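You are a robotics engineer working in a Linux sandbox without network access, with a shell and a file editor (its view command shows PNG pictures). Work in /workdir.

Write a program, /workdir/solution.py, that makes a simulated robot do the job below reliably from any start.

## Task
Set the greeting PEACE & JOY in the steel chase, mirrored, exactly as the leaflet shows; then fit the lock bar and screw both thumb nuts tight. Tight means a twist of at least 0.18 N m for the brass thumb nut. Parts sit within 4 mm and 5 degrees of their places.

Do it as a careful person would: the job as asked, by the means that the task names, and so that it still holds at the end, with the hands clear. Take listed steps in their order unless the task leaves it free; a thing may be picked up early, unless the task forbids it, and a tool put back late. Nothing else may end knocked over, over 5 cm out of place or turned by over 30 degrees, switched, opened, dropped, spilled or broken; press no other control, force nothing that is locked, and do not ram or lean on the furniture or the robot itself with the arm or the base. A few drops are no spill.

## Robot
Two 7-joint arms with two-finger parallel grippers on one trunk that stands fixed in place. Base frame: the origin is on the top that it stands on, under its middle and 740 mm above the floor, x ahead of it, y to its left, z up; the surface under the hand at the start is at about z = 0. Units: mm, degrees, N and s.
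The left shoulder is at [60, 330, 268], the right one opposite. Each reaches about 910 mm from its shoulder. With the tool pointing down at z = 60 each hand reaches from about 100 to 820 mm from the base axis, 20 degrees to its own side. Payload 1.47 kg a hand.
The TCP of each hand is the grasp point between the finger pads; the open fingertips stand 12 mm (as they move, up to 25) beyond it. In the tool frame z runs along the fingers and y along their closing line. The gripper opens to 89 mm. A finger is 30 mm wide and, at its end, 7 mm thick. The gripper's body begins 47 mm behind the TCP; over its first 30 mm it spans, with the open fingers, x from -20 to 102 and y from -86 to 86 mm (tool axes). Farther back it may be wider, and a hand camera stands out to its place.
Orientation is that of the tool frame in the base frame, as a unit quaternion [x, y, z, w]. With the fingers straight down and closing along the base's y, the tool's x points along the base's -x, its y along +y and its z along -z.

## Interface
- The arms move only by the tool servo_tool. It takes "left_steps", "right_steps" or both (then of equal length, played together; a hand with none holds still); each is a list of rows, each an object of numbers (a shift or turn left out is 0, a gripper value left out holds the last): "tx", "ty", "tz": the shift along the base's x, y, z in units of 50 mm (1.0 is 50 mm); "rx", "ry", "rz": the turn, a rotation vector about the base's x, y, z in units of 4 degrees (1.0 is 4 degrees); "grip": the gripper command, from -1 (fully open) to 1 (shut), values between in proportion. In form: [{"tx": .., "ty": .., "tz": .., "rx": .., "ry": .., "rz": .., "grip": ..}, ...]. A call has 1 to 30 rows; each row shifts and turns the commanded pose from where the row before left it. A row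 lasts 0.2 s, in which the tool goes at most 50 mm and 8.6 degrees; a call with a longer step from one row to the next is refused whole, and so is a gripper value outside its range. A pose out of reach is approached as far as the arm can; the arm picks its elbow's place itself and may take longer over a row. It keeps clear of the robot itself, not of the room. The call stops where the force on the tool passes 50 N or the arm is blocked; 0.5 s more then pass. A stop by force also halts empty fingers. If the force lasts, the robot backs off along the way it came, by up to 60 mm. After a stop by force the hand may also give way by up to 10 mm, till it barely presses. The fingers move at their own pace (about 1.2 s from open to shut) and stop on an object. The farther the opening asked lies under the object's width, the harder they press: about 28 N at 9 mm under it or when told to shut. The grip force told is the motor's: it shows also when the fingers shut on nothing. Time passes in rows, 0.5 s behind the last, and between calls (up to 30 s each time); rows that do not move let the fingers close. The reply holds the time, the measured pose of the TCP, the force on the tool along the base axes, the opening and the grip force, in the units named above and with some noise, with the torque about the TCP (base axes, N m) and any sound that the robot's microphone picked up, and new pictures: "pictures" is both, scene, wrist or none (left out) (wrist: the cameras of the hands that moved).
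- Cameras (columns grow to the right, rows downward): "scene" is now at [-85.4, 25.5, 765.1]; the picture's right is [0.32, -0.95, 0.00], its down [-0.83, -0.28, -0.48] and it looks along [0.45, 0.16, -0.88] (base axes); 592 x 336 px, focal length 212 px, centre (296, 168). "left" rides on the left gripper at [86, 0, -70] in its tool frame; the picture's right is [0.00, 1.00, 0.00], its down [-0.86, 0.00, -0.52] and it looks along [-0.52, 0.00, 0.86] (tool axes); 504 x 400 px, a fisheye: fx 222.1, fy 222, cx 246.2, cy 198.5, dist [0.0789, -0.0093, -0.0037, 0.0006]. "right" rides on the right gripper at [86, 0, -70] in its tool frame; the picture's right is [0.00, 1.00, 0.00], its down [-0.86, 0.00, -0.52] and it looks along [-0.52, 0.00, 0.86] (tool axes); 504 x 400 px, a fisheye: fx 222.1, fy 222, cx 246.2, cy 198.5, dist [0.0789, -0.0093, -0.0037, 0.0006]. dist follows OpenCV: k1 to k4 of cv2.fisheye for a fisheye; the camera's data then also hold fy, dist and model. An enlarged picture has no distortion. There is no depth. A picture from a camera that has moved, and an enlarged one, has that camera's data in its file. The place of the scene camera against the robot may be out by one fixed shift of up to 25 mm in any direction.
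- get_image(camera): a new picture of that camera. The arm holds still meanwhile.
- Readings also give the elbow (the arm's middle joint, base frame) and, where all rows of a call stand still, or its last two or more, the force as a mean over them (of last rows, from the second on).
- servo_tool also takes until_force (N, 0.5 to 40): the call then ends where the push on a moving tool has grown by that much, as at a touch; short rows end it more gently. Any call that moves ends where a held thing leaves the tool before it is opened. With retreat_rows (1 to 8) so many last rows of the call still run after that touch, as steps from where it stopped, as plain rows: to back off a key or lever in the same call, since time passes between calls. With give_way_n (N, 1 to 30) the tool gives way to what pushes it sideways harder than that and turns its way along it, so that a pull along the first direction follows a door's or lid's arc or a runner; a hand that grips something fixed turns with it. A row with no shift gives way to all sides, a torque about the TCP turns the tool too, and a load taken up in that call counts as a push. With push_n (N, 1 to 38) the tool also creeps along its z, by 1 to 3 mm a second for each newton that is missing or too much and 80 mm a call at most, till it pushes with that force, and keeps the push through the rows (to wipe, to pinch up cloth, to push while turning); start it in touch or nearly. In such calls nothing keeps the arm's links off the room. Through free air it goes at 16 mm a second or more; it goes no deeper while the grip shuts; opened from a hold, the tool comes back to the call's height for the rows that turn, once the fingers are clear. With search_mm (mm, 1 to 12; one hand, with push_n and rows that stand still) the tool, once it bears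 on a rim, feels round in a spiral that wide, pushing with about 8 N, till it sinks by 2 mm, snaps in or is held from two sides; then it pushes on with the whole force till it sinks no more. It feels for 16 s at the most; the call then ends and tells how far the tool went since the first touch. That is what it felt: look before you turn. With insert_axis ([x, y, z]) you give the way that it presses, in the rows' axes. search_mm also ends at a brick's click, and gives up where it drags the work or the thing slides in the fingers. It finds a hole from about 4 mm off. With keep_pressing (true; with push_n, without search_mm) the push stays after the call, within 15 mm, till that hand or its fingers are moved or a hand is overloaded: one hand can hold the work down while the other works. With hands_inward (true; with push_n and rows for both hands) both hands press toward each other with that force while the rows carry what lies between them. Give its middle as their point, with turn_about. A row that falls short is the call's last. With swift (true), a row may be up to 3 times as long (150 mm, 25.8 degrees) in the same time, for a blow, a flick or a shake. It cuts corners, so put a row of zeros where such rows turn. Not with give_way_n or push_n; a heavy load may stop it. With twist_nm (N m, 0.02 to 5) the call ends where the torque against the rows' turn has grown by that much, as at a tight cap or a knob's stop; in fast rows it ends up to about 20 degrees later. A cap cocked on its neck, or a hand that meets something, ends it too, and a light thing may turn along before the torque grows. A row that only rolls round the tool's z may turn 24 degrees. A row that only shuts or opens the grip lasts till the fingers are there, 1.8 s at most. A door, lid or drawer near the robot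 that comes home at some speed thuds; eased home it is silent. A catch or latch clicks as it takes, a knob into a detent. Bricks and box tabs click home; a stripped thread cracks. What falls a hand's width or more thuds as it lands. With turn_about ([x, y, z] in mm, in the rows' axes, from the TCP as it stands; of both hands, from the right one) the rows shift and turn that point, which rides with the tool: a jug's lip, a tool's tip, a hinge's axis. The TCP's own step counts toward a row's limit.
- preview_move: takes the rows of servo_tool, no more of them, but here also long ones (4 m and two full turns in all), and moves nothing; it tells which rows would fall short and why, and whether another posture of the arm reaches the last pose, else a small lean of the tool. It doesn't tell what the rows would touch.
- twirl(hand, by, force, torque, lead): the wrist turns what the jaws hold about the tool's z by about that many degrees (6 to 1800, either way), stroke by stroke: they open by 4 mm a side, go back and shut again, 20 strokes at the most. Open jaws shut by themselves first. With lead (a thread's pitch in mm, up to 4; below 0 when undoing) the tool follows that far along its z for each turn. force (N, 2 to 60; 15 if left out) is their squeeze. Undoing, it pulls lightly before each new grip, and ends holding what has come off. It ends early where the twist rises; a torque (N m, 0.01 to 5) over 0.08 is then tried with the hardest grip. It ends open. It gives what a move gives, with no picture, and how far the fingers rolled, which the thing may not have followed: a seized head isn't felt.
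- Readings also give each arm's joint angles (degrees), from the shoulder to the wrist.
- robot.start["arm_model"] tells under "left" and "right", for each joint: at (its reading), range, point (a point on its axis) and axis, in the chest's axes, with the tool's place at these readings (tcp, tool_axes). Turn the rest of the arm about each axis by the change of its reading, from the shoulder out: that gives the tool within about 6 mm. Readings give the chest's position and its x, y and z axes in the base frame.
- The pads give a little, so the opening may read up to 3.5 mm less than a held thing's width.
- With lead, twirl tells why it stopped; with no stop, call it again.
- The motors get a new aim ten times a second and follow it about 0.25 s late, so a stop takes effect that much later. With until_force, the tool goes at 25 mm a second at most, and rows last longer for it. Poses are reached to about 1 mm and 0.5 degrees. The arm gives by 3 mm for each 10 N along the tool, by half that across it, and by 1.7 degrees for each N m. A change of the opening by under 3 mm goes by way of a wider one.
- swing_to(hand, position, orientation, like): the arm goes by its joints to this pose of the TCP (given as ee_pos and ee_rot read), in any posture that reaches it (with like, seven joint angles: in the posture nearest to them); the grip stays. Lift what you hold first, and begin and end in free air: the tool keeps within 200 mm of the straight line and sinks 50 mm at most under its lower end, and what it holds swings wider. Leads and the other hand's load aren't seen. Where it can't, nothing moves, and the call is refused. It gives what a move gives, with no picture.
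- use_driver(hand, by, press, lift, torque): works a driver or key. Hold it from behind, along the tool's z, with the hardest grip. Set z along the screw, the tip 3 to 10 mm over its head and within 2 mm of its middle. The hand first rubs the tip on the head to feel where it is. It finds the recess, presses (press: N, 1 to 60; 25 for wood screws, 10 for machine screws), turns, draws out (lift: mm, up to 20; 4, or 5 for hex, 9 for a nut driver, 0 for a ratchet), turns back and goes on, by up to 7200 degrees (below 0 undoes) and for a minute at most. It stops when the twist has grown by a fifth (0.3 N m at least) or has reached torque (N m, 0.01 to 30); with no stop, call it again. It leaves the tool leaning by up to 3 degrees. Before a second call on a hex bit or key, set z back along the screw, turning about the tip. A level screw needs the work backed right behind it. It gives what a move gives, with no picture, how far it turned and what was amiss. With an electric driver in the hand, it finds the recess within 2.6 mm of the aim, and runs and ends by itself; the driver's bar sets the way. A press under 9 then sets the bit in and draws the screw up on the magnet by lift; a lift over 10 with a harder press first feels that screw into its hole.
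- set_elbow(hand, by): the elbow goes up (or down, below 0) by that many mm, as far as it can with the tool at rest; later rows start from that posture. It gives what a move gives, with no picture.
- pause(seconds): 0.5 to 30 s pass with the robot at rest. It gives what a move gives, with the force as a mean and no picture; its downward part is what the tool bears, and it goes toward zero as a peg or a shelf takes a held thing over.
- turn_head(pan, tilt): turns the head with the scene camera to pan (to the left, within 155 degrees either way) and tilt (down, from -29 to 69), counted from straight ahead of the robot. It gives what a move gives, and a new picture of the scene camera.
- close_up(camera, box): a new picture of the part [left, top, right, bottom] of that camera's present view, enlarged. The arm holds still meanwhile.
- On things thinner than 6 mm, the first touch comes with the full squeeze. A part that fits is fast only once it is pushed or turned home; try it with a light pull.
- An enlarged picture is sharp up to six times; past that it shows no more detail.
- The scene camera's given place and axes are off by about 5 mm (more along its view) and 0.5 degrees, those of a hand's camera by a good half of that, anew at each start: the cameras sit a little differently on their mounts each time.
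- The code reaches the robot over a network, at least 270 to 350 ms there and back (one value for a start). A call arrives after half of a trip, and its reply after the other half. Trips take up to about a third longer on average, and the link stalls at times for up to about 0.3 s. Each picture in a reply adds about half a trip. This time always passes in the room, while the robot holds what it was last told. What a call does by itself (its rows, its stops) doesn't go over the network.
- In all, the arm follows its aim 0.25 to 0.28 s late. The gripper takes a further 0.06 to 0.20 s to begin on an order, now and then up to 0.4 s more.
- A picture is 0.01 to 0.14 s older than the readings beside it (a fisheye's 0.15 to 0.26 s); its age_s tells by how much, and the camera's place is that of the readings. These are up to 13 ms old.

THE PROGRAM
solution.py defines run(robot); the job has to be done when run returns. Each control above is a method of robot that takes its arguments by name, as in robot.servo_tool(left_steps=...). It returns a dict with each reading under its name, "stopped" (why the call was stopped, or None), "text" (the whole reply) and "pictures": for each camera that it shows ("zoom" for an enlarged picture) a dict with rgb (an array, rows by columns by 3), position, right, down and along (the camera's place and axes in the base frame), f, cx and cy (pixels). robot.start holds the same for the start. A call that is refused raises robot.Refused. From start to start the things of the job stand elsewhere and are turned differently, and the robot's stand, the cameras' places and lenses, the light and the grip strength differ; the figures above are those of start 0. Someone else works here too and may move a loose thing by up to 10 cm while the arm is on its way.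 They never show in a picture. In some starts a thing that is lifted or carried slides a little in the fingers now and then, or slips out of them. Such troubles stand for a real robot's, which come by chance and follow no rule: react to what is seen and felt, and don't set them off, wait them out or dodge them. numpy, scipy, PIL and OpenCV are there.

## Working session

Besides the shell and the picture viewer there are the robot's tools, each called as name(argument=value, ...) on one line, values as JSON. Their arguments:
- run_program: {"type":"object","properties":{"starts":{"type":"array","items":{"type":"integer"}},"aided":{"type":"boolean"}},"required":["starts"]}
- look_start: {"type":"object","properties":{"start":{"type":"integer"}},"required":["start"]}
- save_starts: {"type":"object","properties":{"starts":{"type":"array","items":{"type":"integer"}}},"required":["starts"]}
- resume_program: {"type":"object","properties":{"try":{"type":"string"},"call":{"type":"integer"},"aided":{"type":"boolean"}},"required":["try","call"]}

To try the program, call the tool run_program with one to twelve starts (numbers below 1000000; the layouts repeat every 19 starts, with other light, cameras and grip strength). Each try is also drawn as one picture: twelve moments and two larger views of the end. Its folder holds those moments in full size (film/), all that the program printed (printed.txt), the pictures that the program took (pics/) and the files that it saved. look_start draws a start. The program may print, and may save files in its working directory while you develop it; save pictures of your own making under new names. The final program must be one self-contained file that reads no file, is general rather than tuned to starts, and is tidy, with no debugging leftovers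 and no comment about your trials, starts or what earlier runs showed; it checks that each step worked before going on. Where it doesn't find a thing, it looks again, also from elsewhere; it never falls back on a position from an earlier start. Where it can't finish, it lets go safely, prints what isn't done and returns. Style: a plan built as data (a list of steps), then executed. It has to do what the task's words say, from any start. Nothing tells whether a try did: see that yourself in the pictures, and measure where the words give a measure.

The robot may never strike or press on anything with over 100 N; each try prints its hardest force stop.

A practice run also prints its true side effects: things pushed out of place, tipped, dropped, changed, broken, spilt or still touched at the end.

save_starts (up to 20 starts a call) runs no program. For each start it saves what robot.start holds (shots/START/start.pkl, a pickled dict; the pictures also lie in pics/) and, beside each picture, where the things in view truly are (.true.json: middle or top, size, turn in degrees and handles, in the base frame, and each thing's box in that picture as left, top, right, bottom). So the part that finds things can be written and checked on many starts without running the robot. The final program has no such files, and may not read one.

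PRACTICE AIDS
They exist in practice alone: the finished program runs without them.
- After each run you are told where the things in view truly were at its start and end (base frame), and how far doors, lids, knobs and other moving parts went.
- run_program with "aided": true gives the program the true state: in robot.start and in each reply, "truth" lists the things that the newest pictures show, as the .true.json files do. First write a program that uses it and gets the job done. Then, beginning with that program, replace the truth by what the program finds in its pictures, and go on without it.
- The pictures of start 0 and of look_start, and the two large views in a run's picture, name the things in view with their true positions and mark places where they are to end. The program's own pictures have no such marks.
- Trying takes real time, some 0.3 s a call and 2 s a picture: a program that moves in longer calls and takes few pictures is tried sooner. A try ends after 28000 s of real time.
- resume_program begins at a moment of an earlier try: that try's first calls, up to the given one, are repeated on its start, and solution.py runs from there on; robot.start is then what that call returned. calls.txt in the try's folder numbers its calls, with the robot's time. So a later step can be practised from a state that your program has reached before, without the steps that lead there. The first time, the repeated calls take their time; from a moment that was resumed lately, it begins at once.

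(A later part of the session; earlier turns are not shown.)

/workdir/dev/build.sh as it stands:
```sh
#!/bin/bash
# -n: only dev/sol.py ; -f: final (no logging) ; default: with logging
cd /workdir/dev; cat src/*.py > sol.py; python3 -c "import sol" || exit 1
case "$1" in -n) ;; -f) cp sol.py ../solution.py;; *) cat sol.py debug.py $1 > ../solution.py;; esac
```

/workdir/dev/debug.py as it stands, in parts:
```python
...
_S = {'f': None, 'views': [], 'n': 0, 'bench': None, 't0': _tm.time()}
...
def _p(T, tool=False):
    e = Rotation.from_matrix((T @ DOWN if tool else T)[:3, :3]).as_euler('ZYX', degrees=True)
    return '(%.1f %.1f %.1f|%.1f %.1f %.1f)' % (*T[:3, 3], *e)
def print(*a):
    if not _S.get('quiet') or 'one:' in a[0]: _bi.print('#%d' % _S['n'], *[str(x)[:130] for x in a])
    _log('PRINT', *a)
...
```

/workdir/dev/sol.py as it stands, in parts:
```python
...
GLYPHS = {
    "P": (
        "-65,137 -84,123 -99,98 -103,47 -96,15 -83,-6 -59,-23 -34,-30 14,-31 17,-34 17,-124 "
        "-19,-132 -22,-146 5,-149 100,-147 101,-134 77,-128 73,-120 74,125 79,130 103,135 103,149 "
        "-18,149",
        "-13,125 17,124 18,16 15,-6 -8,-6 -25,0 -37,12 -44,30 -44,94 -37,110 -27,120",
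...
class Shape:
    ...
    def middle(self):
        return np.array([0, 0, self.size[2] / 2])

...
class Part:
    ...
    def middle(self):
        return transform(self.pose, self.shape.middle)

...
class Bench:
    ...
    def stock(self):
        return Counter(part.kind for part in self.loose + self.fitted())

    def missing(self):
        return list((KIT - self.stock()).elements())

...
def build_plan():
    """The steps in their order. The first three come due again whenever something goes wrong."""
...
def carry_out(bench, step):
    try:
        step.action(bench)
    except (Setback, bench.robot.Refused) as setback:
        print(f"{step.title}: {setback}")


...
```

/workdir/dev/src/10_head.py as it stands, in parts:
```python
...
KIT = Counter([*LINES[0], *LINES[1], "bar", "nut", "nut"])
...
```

resume_program(try="037_start137", call=320, aided=true)

```text
start 137: the program ran to its end; ended at 759 s after 216 calls; force stops 0; side effects: none; picture: runs/040_start137/film.png
truly, at the start (base frame, mm): steel type chase middle [252.0, 167.0, 16.0], turned -84.0 degrees; red star type middle [183.0, -87.0, 12.0], turned -84.0 degrees; letter e type middle [76.0, 219.0, 12.0], turned -112.0 degrees; letter c type middle [426.0, 17.0, 12.0], turned -97.0 degrees; letter a type middle [354.0, 402.0, 12.0], turned -90.0 degrees; letter e type middle [241.0, -82.0, 12.0], turned -89.0 degrees; letter p type middle [284.0, 341.0, 12.0], turned -101.0 degrees; red star type middle [425.0, 405.0, 12.0], turned -59.0 degrees; grey spacer middle [359.0, 334.0, 10.0], turned -84.0 degrees; green tree type middle [360.0, -78.0, 12.0], turned -61.0 degrees; letter y type middle [177.0, 393.0, 12.0], turned -84.0 degrees; letter o type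 middle [82.0, 88.0, 12.0], turned -73.0 degrees; letter j type middle [271.0, 455.0, 12.0], turned -51.0 degrees; ampersand type middle [283.0, -21.0, 12.0], turned -65.0 degrees; grey spacer middle [364.0, -2.0, 10.0], turned -110.0 degrees; alloy lock bar middle [422.0, 284.0, 6.0], turned 2.0 degrees
truly, at the end (base frame, mm): steel type chase middle [252.0, 167.0, 16.0], turned -84.0 degrees; red star type middle [183.0, -87.0, 12.0], turned -84.0 degrees; letter e type middle [282.0, 150.0, 20.0], turned -84.0 degrees; letter c type middle [276.0, 209.0, 20.0], turned -84.0 degrees; letter a type middle [279.0, 179.0, 20.0], turned -84.0 degrees; letter e type middle [273.0, 234.0, 20.0], turned -84.0 degrees; letter p type middle [284.0, 341.0, 12.0], turned -101.0 degrees; red star type middle [271.0, 260.0, 20.0], turned -84.0 degrees; grey spacer middle [359.0, 334.0, 10.0], turned -84.0 degrees; green tree type middle [360.0, -78.0, 12.0], turned -61.0 degrees; letter y type middle [177.0, 393.0, 12.0], turned -84.0 degrees; letter o type middle [82.0, 88.0, 12.0], turned -73.0 degrees; letter j type middle [271.0, 455.0, 12.0], turned -51.0 degrees; ampersand type middle [283.0, -21.0, 12.0], turned -65.0 degrees; grey spacer middle [364.0, -2.0, 10.0], turned -110.0 degrees; alloy lock bar middle [422.0, 284.0, 6.0], turned 2.0 degrees
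E set after 7 steps
```

```bash
cd /workdir/runs/040_start137 && grep -E "^==|PRINT|FALLEN|preview|poses|pick.grip|leave" out.txt | cut -c1-260 | head -60
```

```text
== find the chase and all parts cpu 12
   FALLEN [66, 71, 77] E [141. 143.  15.] False
   FALLEN [81, 86, 95] E [140. 139.  15.] ('(149.8 146.9 13.3|104.6 89.0 -121.2)', 'lean 91', 'in chase', '(9.4 -104.0 13.3|-171.5 89.0 -121.2)')
== stand up what has fallen cpu 32
#99   preview {'left_steps': 6} left hand would fall short: row 3, 4, 5, 6 (row 3: the arm would meet the robot's body; short by 71.0 mm and 9.0 degrees; no clear posture reaches the last pose from here; it does with the tool turned by [5.0, 5.0, 13.0] degrees
     poses left (330.8 316.8 189.9|-141.8 20.2 -0.5) (251.6 168.2 147.4|-138.7 40.4 -1.1) (109.6 104.9 105.0|-135.6 60.5 -1.7) (112.0 107.4 43.0|-135.6 60.5 -1.7) (127.7 123.8 30.2|-135.6 60.5 -1.7) (127.7 123.8 73.2|-135.6 60.5 -1.7)
#100   preview {'left_steps': 8} left hand would fall short: row 6, 7 (row 6: the arm would meet the robot's body; short by 29.0 mm and 0.0 degrees; another posture of the arm reaches the last pose)
     poses left (331.2 391.0 209.6|-178.8 -6.0 0.3) (321.1 287.6 186.9|147.2 -12.2 0.5) (274.9 200.1 164.1|113.3 -18.3 0.6) (202.8 140.0 141.4|79.3 -24.4 0.8) (118.1 113.4 118.7|45.3 -30.5 1.0) (119.5 114.9 55.3|45.3 -30.5 1.0) (128.5 124.6 32.9|45.3 -30.5 1.0
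#112 t618 R pick.grip [1] (142.0 137.8 33.0|136.0 -0.5 -0.4)  w 23.2 F [0.0, 0.0, -0.3] J3 35 EY -198  
== find the chase and all parts cpu 36
== stand up what has fallen cpu 39
#157 t681 L pick.grip [1] (126.2 35.8 36.3|45.2 -27.7 -0.6)  w 35.9 F [-0.1, 0.3, 0.3] J3 34 EY 248  
== have the hands empty and up cpu 40
== find the chase and all parts cpu 40
== set E as block 5 of line 1 cpu 44
#201 t740 L pick.grip [1] (177.8 -14.2 35.0|-162.1 0.0 -0.1)  w 36.0 F [-0.3, -0.5, 0.2] J3 36 EY 269  
```

View /workdir/runs/040_start137/film.png

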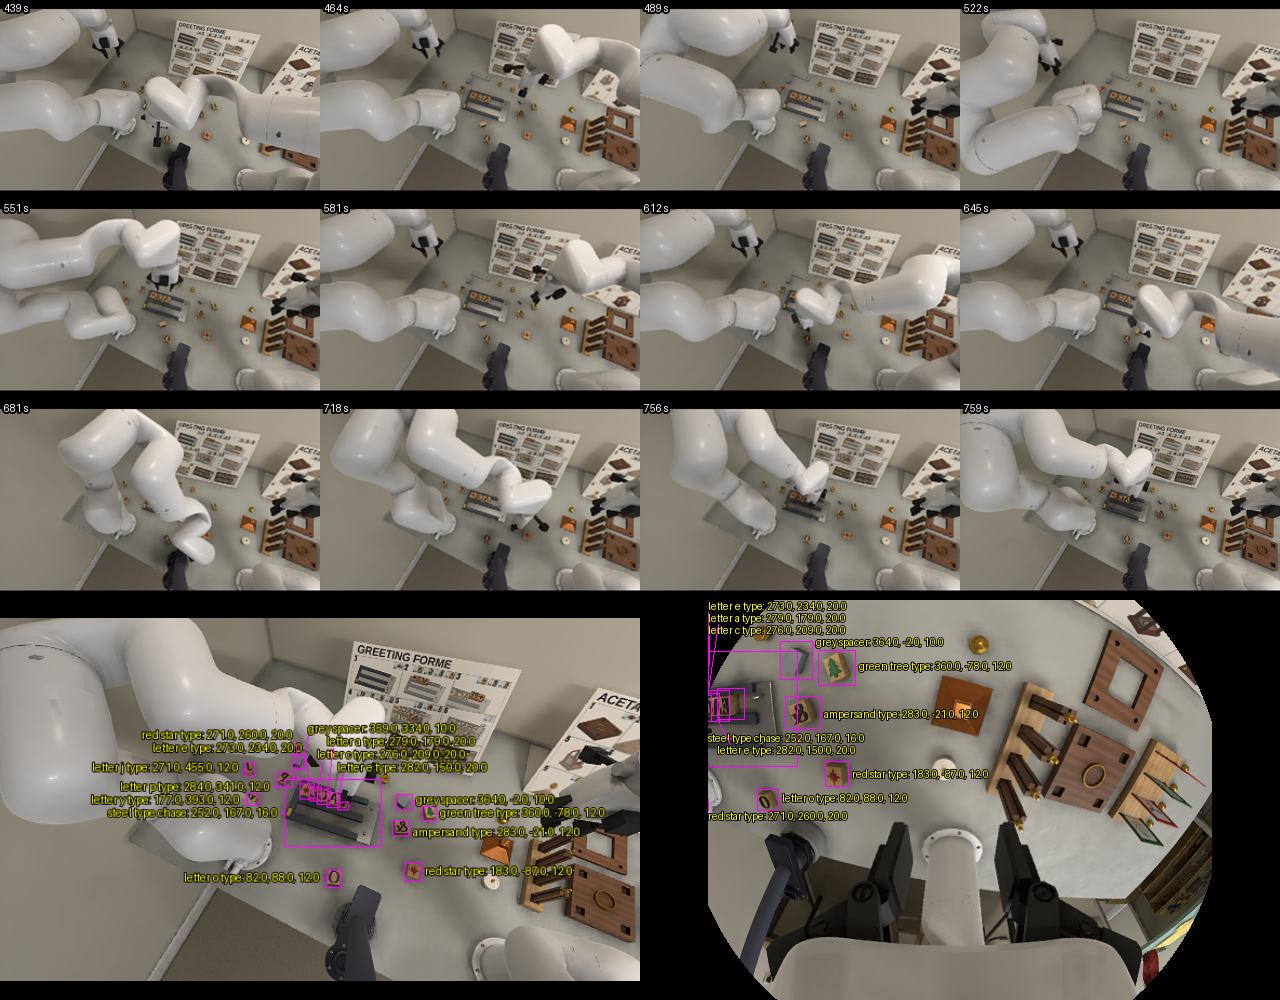

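```bash
cd /workdir/dev && ./build.sh x11.py && echo ok
```

```text
ok
```

run_program(starts=[0,1,2,3], aided=true)

```text
start 0: the program ran to its end; ended at 266 s after 360 calls; force stops 0; side effects: none; picture: runs/041_start0/film.png
truly, at the start (base frame, mm): steel type chase middle [274.0, 219.0, 16.0], turned -103.0 degrees; red star type middle [145.0, -51.0, 12.0], turned -89.0 degrees; letter e type middle [201.0, 441.0, 12.0], turned -65.0 degrees; letter c type middle [443.0, 72.0, 12.0], turned -87.0 degrees; letter a type middle [345.0, 487.0, 12.0], turned -87.0 degrees; letter e type middle [266.0, -80.0, 12.0], turned -91.0 degrees; letter p type middle [279.0, 410.0, 12.0], turned -136.0 degrees; red star type middle [539.0, 364.0, 12.0], turned -92.0 degrees; grey spacer middle [364.0, 398.0, 10.0], turned -91.0 degrees; green tree type middle [358.0, -60.0, 12.0], turned -52.0 degrees; letter y type middle [145.0, 384.0, 12.0], turned -84.0 degrees; letter o type middle [172.0, 24.0, 12.0], turned -65.0 degrees; letter j type middle [267.0, 462.0, 12.0], turned -82.0 degrees; ampersand type middle [282.0, 40.0, 12.0], turned -96.0 degrees; grey spacer middle [339.0, 19.0, 10.0], turned -76.0 degrees; alloy lock bar middle [423.0, 318.0, 6.0], turned 7.0 degrees
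truly, at the end (base frame, mm): steel type chase middle [274.0, 219.0, 16.0], turned -103.0 degrees; red star type middle [145.0, -51.0, 12.0], turned -89.0 degrees; letter e type middle [201.0, 441.0, 12.0], turned -65.0 degrees; letter c type middle [443.0, 72.0, 12.0], turned -87.0 degrees; letter a type middle [345.0, 487.0, 12.0], turned -87.0 degrees; letter e type middle [266.0, -80.0, 12.0], turned -91.0 degrees; letter p type middle [279.0, 410.0, 12.0], turned -136.0 degrees; red star type middle [539.0, 364.0, 12.0], turned -92.0 degrees; grey spacer middle [364.0, 398.0, 10.0], turned -91.0 degrees; green tree type middle [358.0, -60.0, 12.0], turned -52.0 degrees; letter y type middle [145.0, 384.0, 12.0], turned -84.0 degrees; letter o type middle [172.0, 24.0, 12.0], turned -65.0 degrees; letter j type middle [267.0, 462.0, 12.0], turned -82.0 degrees; ampersand type middle [282.0, 40.0, 12.0], turned -96.0 degrees; grey spacer middle [339.0, 19.0, 10.0], turned -76.0 degrees; alloy lock bar middle [423.0, 318.0, 6.0], turned 7.0 degrees
{2: 27, 1: 34, 0: 9, 3: 1}

start 1: the program ran to its end; ended at 273 s after 344 calls; force stops 0; side effects: none; picture: runs/041_start1/film.png
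truly, at the start (base frame, mm): steel type chase middle [242.0, 274.0, 16.0], turned -69.0 degrees; red star type middle [202.0, 12.0, 12.0], turned -109.0 degrees; letter e type middle [159.0, 448.0, 12.0], turned -87.0 degrees; letter c type middle [442.0, 43.0, 12.0], turned -75.0 degrees; letter a type middle [343.0, 559.0, 12.0], turned -107.0 degrees; letter e type middle [404.0, 104.0, 12.0], turned -117.0 degrees; letter p type middle [290.0, 452.0, 12.0], turned -75.0 degrees; red star type middle [359.0, 452.0, 12.0], turned -93.0 degrees; grey spacer middle [423.0, 451.0, 10.0], turned -61.0 degrees; green tree type middle [362.0, 45.0, 12.0], turned -82.0 degrees; letter y type middle [266.0, 561.0, 12.0], turned -86.0 degrees; letter o type middle [162.0, 99.0, 12.0], turned -103.0 degrees; letter j type middle [174.0, 514.0, 12.0], turned -80.0 degrees; ampersand type middle [274.0, 66.0, 12.0], turned -84.0 degrees; grey spacer middle [343.0, 100.0, 10.0], turned -64.0 degrees; alloy lock bar middle [390.0, 344.0, 6.0], turned 11.0 degrees
truly, at the end (base frame, mm): steel type chase middle [242.0, 274.0, 16.0], turned -69.0 degrees; red star type middle [202.0, 12.0, 12.0], turned -109.0 degrees; letter e type middle [159.0, 448.0, 12.0], turned -87.0 degrees; letter c type middle [442.0, 43.0, 12.0], turned -75.0 degrees; letter a type middle [343.0, 559.0, 12.0], turned -107.0 degrees; letter e type middle [404.0, 104.0, 12.0], turned -117.0 degrees; letter p type middle [290.0, 452.0, 12.0], turned -75.0 degrees; red star type middle [359.0, 452.0, 12.0], turned -93.0 degrees; grey spacer middle [423.0, 451.0, 10.0], turned -61.0 degrees; green tree type middle [362.0, 45.0, 12.0], turned -82.0 degrees; letter y type middle [266.0, 561.0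, 12.0], turned -86.0 degrees; letter o type middle [162.0, 99.0, 12.0], turned -103.0 degrees; letter j type middle [174.0, 514.0, 12.0], turned -80.0 degrees; ampersand type middle [274.0, 66.0, 12.0], turned -84.0 degrees; grey spacer middle [343.0, 100.0, 10.0], turned -64.0 degrees; alloy lock bar middle [390.0, 344.0, 6.0], turned 11.0 degrees
{2: 27, 1: 24, 0: 13, 3: 4}

start 2: the program ran to its end; ended at 266 s after 318 calls; force stops 0; side effects: none; picture: runs/041_start2/film.png
truly, at the start (base frame, mm): steel type chase middle [252.0, 268.0, 16.0], turned -61.0 degrees; red star type middle [209.0, 68.0, 12.0], turned -68.0 degrees; letter e type middle [234.0, 463.0, 12.0], turned -103.0 degrees; letter c type middle [422.0, 42.0, 12.0], turned -77.0 degrees; letter a type middle [353.0, 512.0, 12.0], turned -45.0 degrees; letter e type middle [203.0, -9.0, 12.0], turned -78.0 degrees; letter p type middle [307.0, 449.0, 12.0], turned -115.0 degrees; red star type middle [423.0, 497.0, 12.0], turned -101.0 degrees; grey spacer middle [401.0, 440.0, 10.0], turned -92.0 degrees; green tree type middle [451.0, 112.0, 12.0], turned -114.0 degrees; letter y type middle [217.0, 560.0, 12.0], turned -72.0 degrees; letter o type middle [127.0, 80.0, 12.0], turned -66.0 degrees; letter j type middle [291.0, 495.0, 12.0], turned -82.0 degrees; ampersand type middle [282.0, 79.0, 12.0], turned -108.0 degrees; grey spacer middle [364.0, 95.0, 10.0], turned -69.0 degrees; alloy lock bar middle [428.0, 342.0, 6.0], turned 20.0 degrees
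truly, at the end (base frame, mm): steel type chase middle [252.0, 268.0, 16.0], turned -61.0 degrees; red star type middle [209.0, 68.0, 12.0], turned -68.0 degrees; letter e type middle [234.0, 463.0, 12.0], turned -103.0 degrees; letter c type middle [422.0, 42.0, 12.0], turned -77.0 degrees; letter a type middle [353.0, 512.0, 12.0], turned -45.0 degrees; letter e type middle [203.0, -9.0, 12.0], turned -78.0 degrees; letter p type middle [307.0, 449.0, 12.0], turned -115.0 degrees; red star type middle [423.0, 497.0, 12.0], turned -101.0 degrees; grey spacer middle [401.0, 440.0, 10.0], turned -92.0 degrees; green tree type middle [451.0, 112.0, 12.0], turned -114.0 degrees; letter y type middle [217.0, 560.0, 12.0], turned -72.0 degrees; letter o type middle [127.0, 80.0, 12.0], turned -66.0 degrees; letter j type middle [291.0, 495.0, 12.0], turned -82.0 degrees; ampersand type middle [282.0, 79.0, 12.0], turned -108.0 degrees; grey spacer middle [364.0, 95.0, 10.0], turned -69.0 degrees; alloy lock bar middle [428.0, 342.0, 6.0], turned 20.0 degrees
{1: 22, 2: 26, 0: 7, 3: 3}

start 3: the program ran to its end; ended at 263 s after 334 calls; force stops 0; side effects: none; picture: runs/041_start3/film.png
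truly, at the start (base frame, mm): steel type chase middle [277.0, 221.0, 16.0], turned -106.0 degrees; red star type middle [98.0, 83.0, 12.0], turned -104.0 degrees; letter e type middle [198.0, 396.0, 12.0], turned -96.0 degrees; letter c type middle [453.0, -5.0, 12.0], turned -91.0 degrees; letter a type middle [307.0, 509.0, 12.0], turned -80.0 degrees; letter e type middle [182.0, -23.0, 12.0], turned -120.0 degrees; letter p type middle [336.0, 411.0, 12.0], turned -67.0 degrees; red star type middle [401.0, 522.0, 12.0], turned -63.0 degrees; grey spacer middle [398.0, 409.0, 10.0], turned -105.0 degrees; green tree type middle [340.0, -44.0, 12.0], turned -85.0 degrees; letter y type middle [211.0, 456.0, 12.0], turned -97.0 degrees; letter o type middle [170.0, 38.0, 12.0], turned -123.0 degrees; letter j type middle [234.0, 502.0, 12.0], turned -106.0 degrees; ampersand type middle [278.0, 29.0, 12.0], turned -103.0 degrees; grey spacer middle [361.0, 36.0, 10.0], turned -92.0 degrees; alloy lock bar middle [430.0, 297.0, 6.0], turned -13.0 degrees
truly, at the end (base frame, mm): steel type chase middle [277.0, 221.0, 16.0], turned -106.0 degrees; red star type middle [98.0, 83.0, 12.0], turned -104.0 degrees; letter e type middle [198.0, 396.0, 12.0], turned -96.0 degrees; letter c type middle [453.0, -5.0, 12.0], turned -91.0 degrees; letter a type middle [307.0, 509.0, 12.0], turned -80.0 degrees; letter e type middle [182.0, -23.0, 12.0], turned -120.0 degrees; letter p type middle [336.0, 411.0, 12.0], turned -67.0 degrees; red star type middle [401.0, 522.0, 12.0], turned -63.0 degrees; grey spacer middle [398.0, 409.0, 10.0], turned -105.0 degrees; green tree type middle [340.0, -44.0, 12.0], turned -85.0 degrees; letter y type middle [211.0, 456.0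, 12.0], turned -97.0 degrees; letter o type middle [170.0, 38.0, 12.0], turned -123.0 degrees; letter j type middle [234.0, 502.0, 12.0], turned -106.0 degrees; ampersand type middle [278.0, 29.0, 12.0], turned -103.0 degrees; grey spacer middle [361.0, 36.0, 10.0], turned -92.0 degrees; alloy lock bar middle [430.0, 297.0, 6.0], turned -13.0 degrees
{0: 8, 2: 27, 1: 28, 4: 1}
```

```bash
cd /workdir/dev && cat > x12.py <<'E'

_find_parts=find_parts
def find_parts(views,area,taken):
    parts=_find_parts(views,area,taken)
    return parts
_take=Bench.take_stock
def _take2(self,views,area,least):
    r=_take(self,views,area,least)
    if not _S.get('once'):
        _S['once']=True
        rng=np.random.default_rng()
        cand=[p for p in self.loose if p.kind in GLYPHS]
        p=cand[rng.integers(len(cand))]
        kinds=[k for k in GLYPHS if k!=p.kind]; k=kinds[rng.integers(len(kinds))]
        self.loose.remove(p); self.loose.append(Part(k,p.pose)); _bi.print('misread',p.kind,'as',k,_p(p.pose))
    return r
Bench.take_stock=_take2
def _run(robot):
    bench=Bench(robot); plan=build_plan()
    for k in range(3):
        if not plan[1].is_done(bench): carry_out(bench,plan[1]); _bi.print('round',k,'missing',bench.missing(),'surplus',bench.stock()-KIT)
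    _bi.print([(p.kind,*p.middle[:2].round().astype(int).tolist()) for p in bench.loose[-4:]])
E
./build.sh x12.py && echo ok; cat x2.py
```

```text
ok

# inject drops while carrying
_S['quiet'] = True
_rng = np.random.default_rng()
_bring, _pick, _servo = bring, pick, Hand.servo
_D = dict(due=None, last=None)
def bring(bench, kind, ways):
    key = (kind, len(bench.fitted()))
    _D['arm'] = _D['last'] != key; _D['last'] = key
    try: return _bring(bench, kind, ways)
    finally: _D['arm'] = False; _D['due'] = None
def pick(bench, hand, part, grip):
    _pick(bench, hand, part, grip)
    if _D.get('arm'): _D['due'] = True; _D['arm'] = False
def _servo2(self, rows, **k):
    if _D['due'] and self.load and not k and (len(rows) < 6 or _rng.random() < 0.75):
        _D['due'] = None
        cut = int(len(rows) * _rng.random() ** 0.6)
        g = float(1 - 2 * (self.load_width + 3) / FULL_OPENING)
        rows = [dict(r) for r in rows[:cut + 1]]
        rows[max(0, cut - _rng.integers(4))]['grip'] = g
        _servo(self, rows + [{}, {}])
        _log('INJECTED DROP', self.load.kind)
        self.readings[f"{self.side}_gripper_width"] = 0.0
        return 'the held thing left the tool'
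    return _servo(self, rows, **k)
Hand.servo = _servo2
```

run_program(starts=[61,0,17], aided=true)

```text
start 61: the program ran to its end; ended at 217 s after 150 calls; force stops 0; side effects: none; picture: runs/042_start61/film.png
truly, at the start (base frame, mm): steel type chase middle [252.0, 167.0, 16.0], turned -84.0 degrees; red star type middle [183.0, -87.0, 12.0], turned -84.0 degrees; letter e type middle [76.0, 219.0, 12.0], turned -112.0 degrees; letter c type middle [426.0, 17.0, 12.0], turned -97.0 degrees; letter a type middle [354.0, 401.0, 12.0], turned -90.0 degrees; letter e type middle [241.0, -82.0, 12.0], turned -89.0 degrees; letter p type middle [284.0, 341.0, 12.0], turned -101.0 degrees; red star type middle [425.0, 404.0, 12.0], turned -59.0 degrees; grey spacer middle [359.0, 334.0, 10.0], turned -84.0 degrees; green tree type middle [360.0, -78.0, 12.0], turned -61.0 degrees; letter y type middle [177.0, 393.0, 12.0], turned -84.0 degrees; letter o type middle [82.0, 88.0, 12.0], turned -73.0 degrees; letter j type middle [272.0, 455.0, 12.0], turned -51.0 degrees; ampersand type middle [283.0, -21.0, 12.0], turned -65.0 degrees; grey spacer middle [364.0, -3.0, 10.0], turned -110.0 degrees; alloy lock bar middle [422.0, 284.0, 6.0], turned 2.0 degrees
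truly, at the end (base frame, mm): steel type chase middle [252.0, 167.0, 16.0], turned -84.0 degrees; red star type middle [183.0, -87.0, 12.0], turned -84.0 degrees; letter e type middle [76.0, 219.0, 12.0], turned -112.0 degrees; letter c type middle [426.0, 17.0, 12.0], turned -97.0 degrees; letter a type middle [354.0, 401.0, 12.0], turned -90.0 degrees; letter e type middle [241.0, -82.0, 12.0], turned -89.0 degrees; letter p type middle [284.0, 341.0, 12.0], turned -101.0 degrees; red star type middle [425.0, 404.0, 12.0], turned -59.0 degrees; grey spacer middle [359.0, 334.0, 10.0], turned -84.0 degrees; green tree type middle [360.0, -78.0, 12.0], turned -61.0 degrees; letter y type middle [177.0, 393.0, 12.0], turned -84.0 degrees; letter o type middle [82.0, 88.0, 12.0], turned -73.0 degrees; letter j type middle [272.0, 455.0, 12.0], turned -51.0 degrees; ampersand type middle [283.0, -21.0, 12.0], turned -65.0 degrees; grey spacer middle [364.0, -3.0, 10.0], turned -110.0 degrees; alloy lock bar middle [422.0, 284.0, 6.0], turned 2.0 degrees
misread Y as star (177.3 393.1 0.0|-84.0 0.0 0.0)
round 0 missing [] surplus Counter()
[('spacer', 359, 334), ('star', 178, 393), ('tree', 360, -78), ('Y', 183, -88)]

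start 0: the program ran to its end; ended at 117 s after 86 calls; force stops 0; side effects: none; picture: runs/042_start0/film.png
truly, at the start (base frame, mm): steel type chase middle [274.0, 219.0, 16.0], turned -103.0 degrees; red star type middle [145.0, -51.0, 12.0], turned -89.0 degrees; letter e type middle [201.0, 441.0, 12.0], turned -65.0 degrees; letter c type middle [443.0, 72.0, 12.0], turned -87.0 degrees; letter a type middle [345.0, 487.0, 12.0], turned -87.0 degrees; letter e type middle [266.0, -80.0, 12.0], turned -91.0 degrees; letter p type middle [279.0, 410.0, 12.0], turned -136.0 degrees; red star type middle [539.0, 364.0, 12.0], turned -92.0 degrees; grey spacer middle [364.0, 398.0, 10.0], turned -91.0 degrees; green tree type middle [358.0, -60.0, 12.0], turned -52.0 degrees; letter y type middle [145.0, 384.0, 12.0], turned -84.0 degrees; letter o type middle [172.0, 24.0, 12.0], turned -65.0 degrees; letter j type middle [267.0, 462.0, 12.0], turned -82.0 degrees; ampersand type middle [282.0, 40.0, 12.0], turned -96.0 degrees; grey spacer middle [339.0, 19.0, 10.0], turned -76.0 degrees; alloy lock bar middle [423.0, 318.0, 6.0], turned 7.0 degrees
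truly, at the end (base frame, mm): steel type chase middle [274.0, 219.0, 16.0], turned -103.0 degrees; red star type middle [145.0, -51.0, 12.0], turned -89.0 degrees; letter e type middle [201.0, 441.0, 12.0], turned -65.0 degrees; letter c type middle [443.0, 72.0, 12.0], turned -87.0 degrees; letter a type middle [345.0, 487.0, 12.0], turned -87.0 degrees; letter e type middle [266.0, -80.0, 12.0], turned -91.0 degrees; letter p type middle [279.0, 410.0, 12.0], turned -136.0 degrees; red star type middle [539.0, 364.0, 12.0], turned -92.0 degrees; grey spacer middle [364.0, 398.0, 10.0], turned -91.0 degrees; green tree type middle [358.0, -60.0, 12.0], turned -52.0 degrees; letter y type middle [145.0, 384.0, 12.0], turned -84.0 degrees; letter o type middle [172.0, 24.0, 12.0], turned -65.0 degrees; letter j type middle [267.0, 462.0, 12.0], turned -82.0 degrees; ampersand type middle [282.0, 40.0, 12.0], turned -96.0 degrees; grey spacer middle [339.0, 19.0, 10.0], turned -76.0 degrees; alloy lock bar middle [423.0, 318.0, 6.0], turned 7.0 degrees
misread star as O (146.0 -50.4 0.0|-89.4 0.0 0.0)
round 0 missing [] surplus Counter()
[('spacer', 364, 399), ('spacer', 339, 19), ('O', 171, 24), ('star', 145, -51)]

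start 17: the program ran to its end; ended at 118 s after 82 calls; force stops 0; side effects: none; picture: runs/042_start17/film.png
truly, at the start (base frame, mm): steel type chase middle [288.0, 255.0, 16.0], turned -83.0 degrees; red star type middle [139.0, 4.0, 12.0], turned -113.0 degrees; letter e type middle [148.0, 463.0, 12.0], turned -106.0 degrees; letter c type middle [462.0, 73.0, 12.0], turned -83.0 degrees; letter a type middle [361.0, 541.0, 12.0], turned -89.0 degrees; letter e type middle [324.0, -28.0, 12.0], turned -102.0 degrees; letter p type middle [271.0, 446.0, 12.0], turned -109.0 degrees; red star type middle [422.0, 563.0, 12.0], turned -56.0 degrees; grey spacer middle [388.0, 454.0, 10.0], turned -114.0 degrees; green tree type middle [386.0, -21.0, 12.0], turned -56.0 degrees; letter y type middle [129.0, 400.0, 12.0], turned -98.0 degrees; letter o type middle [131.0, 206.0, 12.0], turned -134.0 degrees; letter j type middle [297.0, 519.0, 12.0], turned -90.0 degrees; ampersand type middle [287.0, 71.0, 12.0], turned -94.0 degrees; grey spacer middle [350.0, 92.0, 10.0], turned -81.0 degrees; alloy lock bar middle [417.0, 317.0, 6.0], turned -15.0 degrees
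truly, at the end (base frame, mm): steel type chase middle [288.0, 255.0, 16.0], turned -83.0 degrees; red star type middle [139.0, 4.0, 12.0], turned -113.0 degrees; letter e type middle [148.0, 463.0, 12.0], turned -106.0 degrees; letter c type middle [462.0, 73.0, 12.0], turned -83.0 degrees; letter a type middle [361.0, 541.0, 12.0], turned -89.0 degrees; letter e type middle [324.0, -28.0, 12.0], turned -102.0 degrees; letter p type middle [271.0, 446.0, 12.0], turned -109.0 degrees; red star type middle [422.0, 563.0, 12.0], turned -56.0 degrees; grey spacer middle [388.0, 454.0, 10.0], turned -114.0 degrees; green tree type middle [386.0, -21.0, 12.0], turned -56.0 degrees; letter y type middle [129.0, 400.0, 12.0], turned -98.0 degrees; letter o type middle [131.0, 206.0, 12.0], turned -134.0 degrees; letter j type middle [297.0, 519.0, 12.0], turned -90.0 degrees; ampersand type middle [287.0, 71.0, 12.0], turned -94.0 degrees; grey spacer middle [350.0, 92.0, 10.0], turned -81.0 degrees; alloy lock bar middle [417.0, 317.0, 6.0], turned -15.0 degrees
misread & as J (286.8 70.9 0.0|-93.6 0.0 0.0)
round 0 missing [] surplus Counter()
[('spacer', 349, 92), ('spacer', 387, 455), ('J', 296, 519), ('&', 287, 71)]
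```

```bash
cd /workdir/runs/042_start61 && grep -vE "^#" out.txt | cut -c1-200 | head -90; cat /workdir/dev/vw.py
```

```text
== find the chase and all parts cpu 0
   v8 survey ['chase'] (252.0 167.1 0.0|-83.8 0.0 0.0) d (-0.6 -0.2 0.0|0.1 0.0 0.0) a 0.80 
   v8 sees ['bar'] (422.2 284.4 0.0|2.0 0.0 0.0) d (-0.0 -0.0 0.0|-0.0 0.0 0.0) a 0.98 
   v8 sees ['nut'] (411.0 150.6 0.0|0.0 0.0 0.0) d (0.0 -0.0 0.0|0.0 0.0 0.0) a 0.68 
   v8 sees ['nut'] (407.9 69.6 0.0|0.0 0.0 0.0) d (0.0 0.0 0.0|0.0 0.0 0.0) a 0.82 
   v8 sees ['tree'] (360.0 -78.0 0.0|-60.5 0.0 0.0) d (0.0 -0.0 0.0|0.0 0.0 0.0) a 0.84 
   v8 sees ['C'] (425.9 16.8 0.0|-97.6 0.0 0.0) d (0.0 -0.0 0.0|-0.1 0.0 0.0) a 0.90 
   v8 sees ['star'] (424.9 404.8 0.0|121.3 0.0 0.0) d (0.0 -0.0 0.0|0.0 0.0 0.0) a 0.87 
   v8 sees ['J'] (271.5 455.1 0.0|-50.6 0.0 0.0) d (0.0 -0.0 0.0|0.0 0.0 0.0) a 0.78 
   v8 sees ['tree'] (182.7 -86.8 0.0|97.9 0.0 0.0) d (-0.1 0.0 0.0|-0.3 0.0 0.0) a 0.48 
   v8 sees ['O'] (81.4 87.7 0.0|106.8 0.0 0.0) d (0.0 0.0 0.0|-0.0 0.0 0.0) a 0.91 
   v8 sees ['Y'] (177.3 393.1 0.0|-84.0 0.0 0.0) d (-0.0 0.0 0.0|-0.0 0.0 0.0) a 0.91 
   v8 sees ['P'] (284.0 341.1 0.0|-100.0 0.0 0.0) d (0.0 -0.0 0.0|0.0 0.0 0.0) a 0.87 
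   v8 sees ['A'] (353.8 401.6 0.0|-90.5 0.0 0.0) d (0.0 -0.0 0.0|-0.0 0.0 0.0) a 0.91 
   v8 sees ['E'] (76.0 219.0 0.0|-112.9 0.0 0.0) d (-0.0 0.0 0.0|-0.0 0.0 0.0) a 0.89 
   v8 sees ['&'] (283.2 -20.9 0.0|-65.2 0.0 0.0) d (-0.0 -0.0 0.0|0.0 0.0 0.0) a 0.80 
   v8 sees ['E'] (240.7 -82.1 0.0|-89.3 0.0 0.0) d (-0.0 -0.1 0.0|-0.0 0.0 0.0) a 0.78 
   v8 sees ['spacer'] (364.0 -2.8 0.0|69.5 0.0 0.0) d (0.0 -0.0 0.0|0.0 0.0 0.0) a 0.79 
   v8 sees ['spacer'] (359.0 333.8 0.0|96.1 0.0 0.0) d (0.0 -0.0 0.0|-0.0 0.0 0.0) a 0.83 
   v59 sees ['C'] (425.7 17.4 0.0|-97.7 0.0 0.0) d (-0.5 -0.3 0.0|-0.1 0.0 0.0) a 0.93 
   v59 sees ['&'] (283.0 -20.8 0.0|-65.1 0.0 0.0) d (-0.2 -0.2 0.0|0.1 0.0 0.0) a 0.83 
   v59 sees ['spacer'] (364.3 -2.5 0.0|-109.7 0.0 0.0) d (-0.4 0.2 0.0|0.8 0.0 0.0) a 0.90 
   v59 sees ['tree'] (360.1 -77.7 0.0|-60.5 0.0 0.0) d (-0.0 -0.0 0.0|0.0 0.0 0.0) a 0.85 
   v73 sees ['&'] (283.4 -21.1 0.0|-65.4 0.0 0.0) d (0.4 0.2 0.0|-0.3 0.0 0.0) a 0.81 
   v73 sees ['E'] (241.0 -81.9 0.0|-89.0 0.0 0.0) d (-0.3 0.3 0.0|0.3 0.0 0.0) a 0.68 
   v92 survey ['chase'] (251.8 167.5 0.0|-83.7 0.0 0.0) d (-0.1 -0.0 0.0|0.0 0.0 0.0) a 0.76 
   v92 sees ['bar'] (422.2 283.8 0.0|2.0 0.0 0.0) d (-0.1 -0.6 0.0|-0.0 0.0 0.0) a 0.88 
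   v92 sees ['nut'] (410.7 150.3 0.0|0.0 0.0 0.0) d (-0.3 -0.3 0.0|0.0 0.0 0.0) a 0.68 
   v92 sees ['nut'] (407.5 69.3 0.0|0.0 0.0 0.0) d (-0.3 -0.2 0.0|0.0 0.0 0.0) a 0.62 
   v92 sees ['C'] (425.5 16.7 0.0|-96.9 0.0 0.0) d (0.7 -0.1 0.0|0.9 0.0 0.0) a 0.78 
   v92 sees ['star'] (425.3 404.6 0.0|-58.7 0.0 0.0) d (0.4 0.2 0.0|0.0 0.0 0.0) a 0.80 
   v92 sees ['J'] (271.5 455.0 0.0|-50.7 0.0 0.0) d (0.0 -0.0 0.0|-0.1 0.0 0.0) a 0.87 
   v92 sees ['O'] (81.3 88.0 0.0|-73.3 0.0 0.0) d (-0.3 -0.1 0.0|-0.1 0.0 0.0) a 0.97 
   v92 sees ['P'] (283.9 341.1 0.0|-100.5 0.0 0.0) d (-0.0 -0.1 0.0|-0.5 0.0 0.0) a 0.88 
   v92 sees ['A'] (353.8 401.4 0.0|-90.6 0.0 0.0) d (0.1 0.0 0.0|-0.1 0.0 0.0) a 0.72 
   v92 sees ['&'] (283.1 -21.0 0.0|-65.3 0.0 0.0) d (-0.2 -0.2 0.0|0.1 0.0 0.0) a 0.80 
   v92 sees ['E'] (240.6 -81.9 0.0|-88.9 0.0 0.0) d (0.0 -0.3 0.0|0.1 0.0 0.0) a 0.88 
   v92 sees ['spacer'] (363.8 -2.7 0.0|-110.5 0.0 0.0) d (0.4 -0.4 0.0|-0.8 0.0 0.0) a 0.82 
   v92 sees ['spacer'] (359.2 333.7 0.0|-84.0 0.0 0.0) d (0.1 0.2 0.0|-0.1 0.0 0.0) a 0.78 
   v92 sees ['star'] (177.6 392.7 0.0|-83.2 0.0 0.0) d (0.5 0.3 0.0|0.8 0.0 0.0) a 0.47 
   v92 sees ['tree'] (359.7 -78.0 0.0|-60.4 0.0 0.0) d (0.0 -0.4 0.0|0.1 0.0 0.0) a 0.80 
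   v139 sees ['&'] (283.4 -20.6 0.0|-65.2 0.0 0.0) d (-0.2 0.4 0.0|0.2 0.0 0.0) a 0.91 
   v139 sees ['E'] (241.0 -81.8 0.0|-88.9 0.0 0.0) d (-0.1 0.3 0.0|0.0 0.0 0.0) a 0.91 
   v139 sees ['tree'] (182.9 -85.4 0.0|96.4 0.0 0.0) d (0.0 -0.1 0.0|-0.3 0.0 0.0) a 0.48 
   v139 sees ['Y'] (177.1 -93.7 10.2|3.1 -1.0 5.4) d (1.1 1.3 -1.8|3.1 -1.0 5.4) a 0.16 in chase (251.3 -103.0 10.2|86.8 -1.0 5.4)
   FALLEN [139, 144, 150] Y [176. -95.  12.] ('(183.4 -87.4 20.5|-83.6 -0.9 178.6)', 'lean 178', 'in chase', '(245.8 -96.1 20.5|0.0 -0.9 178.6)')
import sol,pickle,glob
from sol import *
np.set_printoptions(suppress=True,linewidth=200,precision=2)
_C={}
def allv(run):
    if run not in _C: _C[run]=pickle.load(open(glob.glob(f'/workdir/runs/{run}')[0]+'/views.pkl','rb'))
    return _C[run]
def mk(d):
    v=View(dict(rgb=cv2.imdecode(d['jpg'],1),f=d['f'],cx=d['c'][0],cy=d['c'][1]),d['tool'],d['opening'],d['mount']); v.d=d; v.n=d['n']; return v
def V(run,n): return mk([d for d in allv(run) if d['n']==n][0])
def P(T,tool=False):
    e=Rotation.from_matrix((T@DOWN if tool else T)[:3,:3]).as_euler('ZYX',degrees=True); return '(%.1f %.1f %.1f|%.1f %.1f %.1f)'%(*T[:3,3],*e)
def draw(v,items=(),size=600,hiders=(),crop=False):
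    z=size/504; c0=np.array([252.,252.])
    ms=[(Match(v,SHAPES[k],q,1.2,[*v.fingers,*hiders]),q) for k,q in items]
    if crop and ms:
        px=v.project(Part(*items[0]).corners()); c0=(px.min(0)+px.max(0))/2; z=size/(np.ptp(px,axis=0).max()*1.5)
    im=cv2.warpAffine(v.rgb[...,::-1],np.array([[z,0,size/2-z*c0[0]],[0,z,size/2-z*c0[1]]]),(size,size),flags=cv2.INTER_CUBIC).clip(0,255).astype(np.uint8)
    for m,q in ms:
        if len(m.points):
            for u,hh in zip(v.project(transform(q,m.points)),m.hits(q)): cv2.circle(im,tuple(((u-c0)*z+size/2).round().astype(int).tolist()),1,(0,int(255*hh),int(255*(1-hh))),-1)
    return im
def show(ims,cols=3,out='/workdir/dev/a.png'):
    ims=list(ims)
    while len(ims)%cols and len(ims)>cols: ims.append(np.zeros_like(ims[0]))
    cv2.imwrite(out,np.vstack([np.hstack(ims[i:i+cols]) for i in range(0,len(ims),cols)]))
import warnings; warnings.simplefilter('ignore')
NAMES={'star':'red star','tree':'green tree','spacer':'grey spacer','&':'ampersand','bar':'alloy','nut':'brass'}
def tru(d,kind,pt):
    c=[t for t in d['truth'] if t['name'].startswith(NAMES.get(kind,'letter '+kind.lower()+' '))]
    c=[t for t in c if all(k!=kind or np.linalg.norm(Part(k,p).middle-t['centre'])>8 for k,p in d['fitted']+d['loose'])]
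    return min(c,key=lambda t:np.linalg.norm(t['centre']-pt)) if c else None
def falls(pat):
    for r in sorted(glob.glob('/workdir/runs/'+pat)):
        run=r.split('/')[-1]
        for d in allv(run):
            if 'fallen' in d:
                f=d['fallen']; yield run,d,f,[V(run,n) for n in f['ns']],[Box(*b) for b in f['boxes']],tru(d,f['kind'],f['point'])
def crop(v,pt,r,size,items=(),hiders=()):
    c0=v.project(np.array(pt,float)); z=size/(2*r*v.scale(np.array(pt,float)))
    im=cv2.warpAffine(v.rgb[...,::-1],np.array([[z,0,size/2-z*c0[0]],[0,z,size/2-z*c0[1]]]),(size,size),flags=cv2.INTER_CUBIC).clip(0,255).astype(np.uint8)
    for k,q in items:
        if q is None: continue
        m=Match(v,SHAPES[k],q,1.2,[*v.fingers,*hiders])
        if len(m.points):
            for u,hh in zip(v.project(transform(q,m.points)),m.hits(q)): cv2.circle(im,tuple(((u-c0)*z+size/2).round().astype(int).tolist()),1,(0,int(255*hh),int(255*(1-hh))),-1)
    return im
```

```bash
cd /workdir/dev/src && cat 40_vision.py
```

```text
# ---------------------------------------------------------------------------------------------
# Vision: measuring poses by fitting edges
# ---------------------------------------------------------------------------------------------

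CAMERA_AT = (86.0, 0.0, -70.0)
CAMERA_AXES = frame(pitch=-31.11) @ frame(yaw=90)

# The ways in which a fit may move a thing: rows of shift and turn in the base's axes.
FREE = np.eye(6)
LEVEL, UPRIGHT = FREE[[0, 1, 5]], FREE[[0, 1, 2, 5]]


def tool_behind(picture):
    """The tool's pose according to a hand camera's data."""
    axes = np.array([picture["right"], picture["down"], picture["along"]]).T
    tool = frame(*picture["position"])
    tool[:3, :3] = Rotation.from_matrix(axes @ CAMERA_AXES[:3, :3].T).as_matrix()
    return tool @ inverse(frame(*CAMERA_AT))


class View:
    """An enlarged picture of a hand camera, with the tool's pose at that moment.

    mount is that hand's correction of its camera's place; all its views share it.
    """

    def __init__(self, picture, tool, opening, mount):
        self.rgb = np.asarray(picture["rgb"], np.float32)
        self.focal, self.centre = picture["f"], np.array([picture["cx"], picture["cy"]])
        self.tool, self.opening, self.mount = tool, opening, mount
        self.fingers = [box.at(self.tool) for box in finger_boxes(opening)]

    def camera(self):
        return self.tool @ shifted(nudge(self.mount), CAMERA_AT) @ CAMERA_AXES

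    def project(self, points):
        local = transform(inverse(self.camera()), points)
        return self.centre + self.focal * local[..., :2] / np.maximum(local[..., 2:], 1.0)

    def shows(self, points, hiders):
        """Which points lie inside the picture and behind none of the boxes."""
        pixels, eye = self.project(points), self.camera()[:3, 3]
        shown = ((pixels > 3) & (pixels < np.array(self.rgb.shape[1::-1]) - 4)).all(axis=-1)
        for box in hiders:
            shown[shown] = ~box.hides(eye, points[shown], 0.8)
        return shown

    def colours(self, pixels, blur=0.0):
        image = cv2.GaussianBlur(self.rgb, (0, 0), blur) if blur > 0.4 else self.rgb
        return cv2.remap(image, pixels.astype(np.float32), None, cv2.INTER_LINEAR,
                         borderMode=cv2.BORDER_REPLICATE)

    def balanced(self, colours):
        """Colours as shares of the grey that fills most of the picture."""
        return (colours + 4) / (np.median(self.rgb[::8, ::8].reshape(-1, 3), axis=0) + 4)

    def scale(self, point):
        """Pixels to the millimetre at a point."""
        return self.focal / max(transform(inverse(self.camera()), point)[2], 50.0)


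class Match:
    """Where a view shows the edges of a shape, within reach (mm) of where a pose puts them."""

    def __init__(self, view, shape, pose, reach, hiders):
        eye = transform(inverse(pose), view.camera()[:3, 3])
        points, tangents, outward, contrast = shape.seen_from(eye)
        shown = view.shows(transform(pose, points), hiders)
        lost_in_shadow = ~contrast.any(1) & (transform(pose, points)[:, 2] <= 7)
        shown &= ~lost_in_shadow
        self.view, self.points = view, points[shown]
        self.is_telling = shown.sum() > np.clip(0.1 * len(shown), 15, 60)
        self.scale = view.scale(pose[:3, 3])
        self.normals = self.found = np.zeros((0, 2))
        self.strength = np.zeros(0)
        if shown.any():
            pixels = view.project(transform(pose, self.points))
            along = unit(view.project(transform(pose, self.points + tangents[shown])) - pixels)
            outside = view.project(transform(pose, self.points + outward[shown])) - pixels
            normals = along[:, ::-1] * (1, -1)
            self.normals = normals * np.sign((normals * outside).sum(1))[:, None]
            self.search(pixels, along, contrast[shown], max(reach * self.scale, 2.5))

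    def search(self, pixels, along, contrast, reach):
        offsets = np.arange(-round(2 * reach) - 5, round(2 * reach) + 6) / 2
        lines = pixels[:, None] + offsets[:, None] * self.normals[:, None]
        profile = np.mean([self.view.colours(lines + k * along[:, None]) for k in (-1, 0, 1)], 0)
        drop = -2 * gaussian_filter1d(profile, 1.6, axis=1, order=1)
        response = np.where(contrast.any(1)[:, None], (drop * contrast[:, None]).sum(2),
                            np.linalg.norm(drop, axis=2) / np.sqrt(3))
        liked = np.exp(-0.5 * (offsets / reach) ** 2)
        best, rows = (response * liked)[:, 5:-5].argmax(1) + 5, np.arange(len(pixels))
        before, peak, after = (response[rows, best + k] for k in (-1, 0, 1))
        bend = np.minimum(before - 2 * peak + after, -1e-6)
        offset = offsets[best] + 0.25 * np.clip((before - after) / bend, -2, 2)
        self.found = pixels + offset[:, None] * self.normals
        self.strength = np.clip(peak / (0.02 * profile.mean() + 0.5), 0, 1)

    def misses(self, pose):
        """How many pixels each edge point lies from the edge found for it."""
        pixels = self.view.project(transform(pose, self.points))
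        return ((pixels - self.found) * self.normals).sum(1)

    def weights(self, pose, reach):
        spread = max(0.35 * reach * self.scale, 0.6)
        return self.strength / (1 + (self.misses(pose) / spread) ** 2)

    def hits(self, pose):
        return self.strength * (abs(self.misses(pose)) < max(0.9, 0.4 * self.scale))


def improvement(misses, weights, count, stiffness, strain=0.0):
    """One weighted Gauss-Newton step for count unknowns, each held back by a spring."""
    now = misses(np.zeros(count))
    slopes = np.column_stack([(misses(step) - now) / 0.01 for step in 0.01 * np.eye(count)])
    normal = slopes.T @ (slopes * weights[:, None]) + np.eye(count) * stiffness
    return -np.linalg.solve(normal, slopes.T @ (weights * now) + stiffness * strain)


def fit(views, shape, pose, freedoms=LEVEL, reaches=(3, 2, 1.2, 1.2), hiders=()):
    """The pose that best puts a shape's edges on those seen, and the share of edges that agree."""

    def changed(step):
        middle = transform(pose, shape.middle)
        return shifted(nudge(step @ freedoms) @ shifted(pose, -middle), middle)

    def misses(step):
        trial = changed(step)
        return np.concatenate([match.misses(trial) for match in matches])

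    if not shape.period:
        spin = np.r_[0, 0, 0, pose[:3, 2]]
        freedoms = freedoms - np.outer(freedoms @ spin, spin)
    for reach in reaches:
        matches = [Match(view, shape, pose, reach, [*view.fingers, *hiders]) for view in views]
        matches = [match for match in matches if match.is_telling]
        if not matches:
            return pose, 0.0
        views = [match.view for match in matches]
        for _ in range(2):
            weights = np.concatenate([match.weights(pose, reach) for match in matches])
            pose = changed(improvement(misses, weights, len(freedoms), 0.3))
    return pose, float(np.concatenate([match.hits(pose) for match in matches]).mean())


def fit_held(view, load):
    """The pose in the tool frame of a part that may have slid or swung between the pads.

    Of fits that agree about equally well, the one with the smallest change is believed.
    """
    freedoms = np.kron(np.eye(2), view.tool[:3, :3].T)[[0, 1, 2, 4, 5]]
    pinch, gripped = view.tool @ frame(z=fingertip(view.opening) - 5), view.tool @ load.pose
    best_score, best = -np.inf, None
    for z, x, pitch in product((0, 4), (0, 4, -4, 8, -8), (0, 4, -4, 9, -9, 15, -15)):
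        guess = pinch @ frame(x, 0, z, pitch=pitch) @ inverse(pinch) @ gripped
        pose, agreement = fit([view], load.shape, guess, freedoms)
        change = np.r_[pose[:3, 3] - gripped[:3, 3], turn_between(gripped, pose)]
        score = agreement - 0.01 * np.linalg.norm(change)
        if score > best_score:
            best_score, best = score, (inverse(view.tool) @ pose, agreement)
        if score > 0.8:
            break
    return best


def calibrate(finger_view, chase_views=(), chase=None):
    """Correct a camera's mount till its fingers and the chase show where they are; True if so."""
    mount, fingers = finger_view.mount, fingers_shape(finger_view.opening)
    chase = frame() if chase is None else chase

    def poses(step):
        return [finger_view.tool] + [chase @ frame(*step[6:8], 0, step[8])] * len(chase_views)

    def misses(step):
        mount[:] += step[:6]
        result = np.concatenate([match.misses(pose) for match, pose in zip(matches, poses(step))])
        mount[:] -= step[:6]
        return result

    turn_stiffness = 30.0 if chase_views else 1e5
    stiffness = np.repeat([0.3, turn_stiffness, 0.3], 3)
    for reach in (3, 2, 1.2, 1.2) if chase_views else (8, 6, 4, 2, 1):
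        matches = [Match(finger_view, fingers, finger_view.tool, reach, ())]
        matches += [Match(view, SHAPES["chase"], chase, reach, view.fingers)
                    for view in chase_views]
        for _ in range(2):
            weights = [match.weights(pose, reach)
                       for match, pose in zip(matches, poses(np.zeros(9)))]
            weights[0] = weights[0] * 0.3
            step = improvement(misses, np.concatenate(weights), 9, stiffness, np.r_[mount, 0, 0, 0])
            mount[:] += step[:6]
            chase = chase @ frame(*step[6:8], 0, step[8])
    return matches[0].hits(finger_view.tool).mean() > 0.7
```

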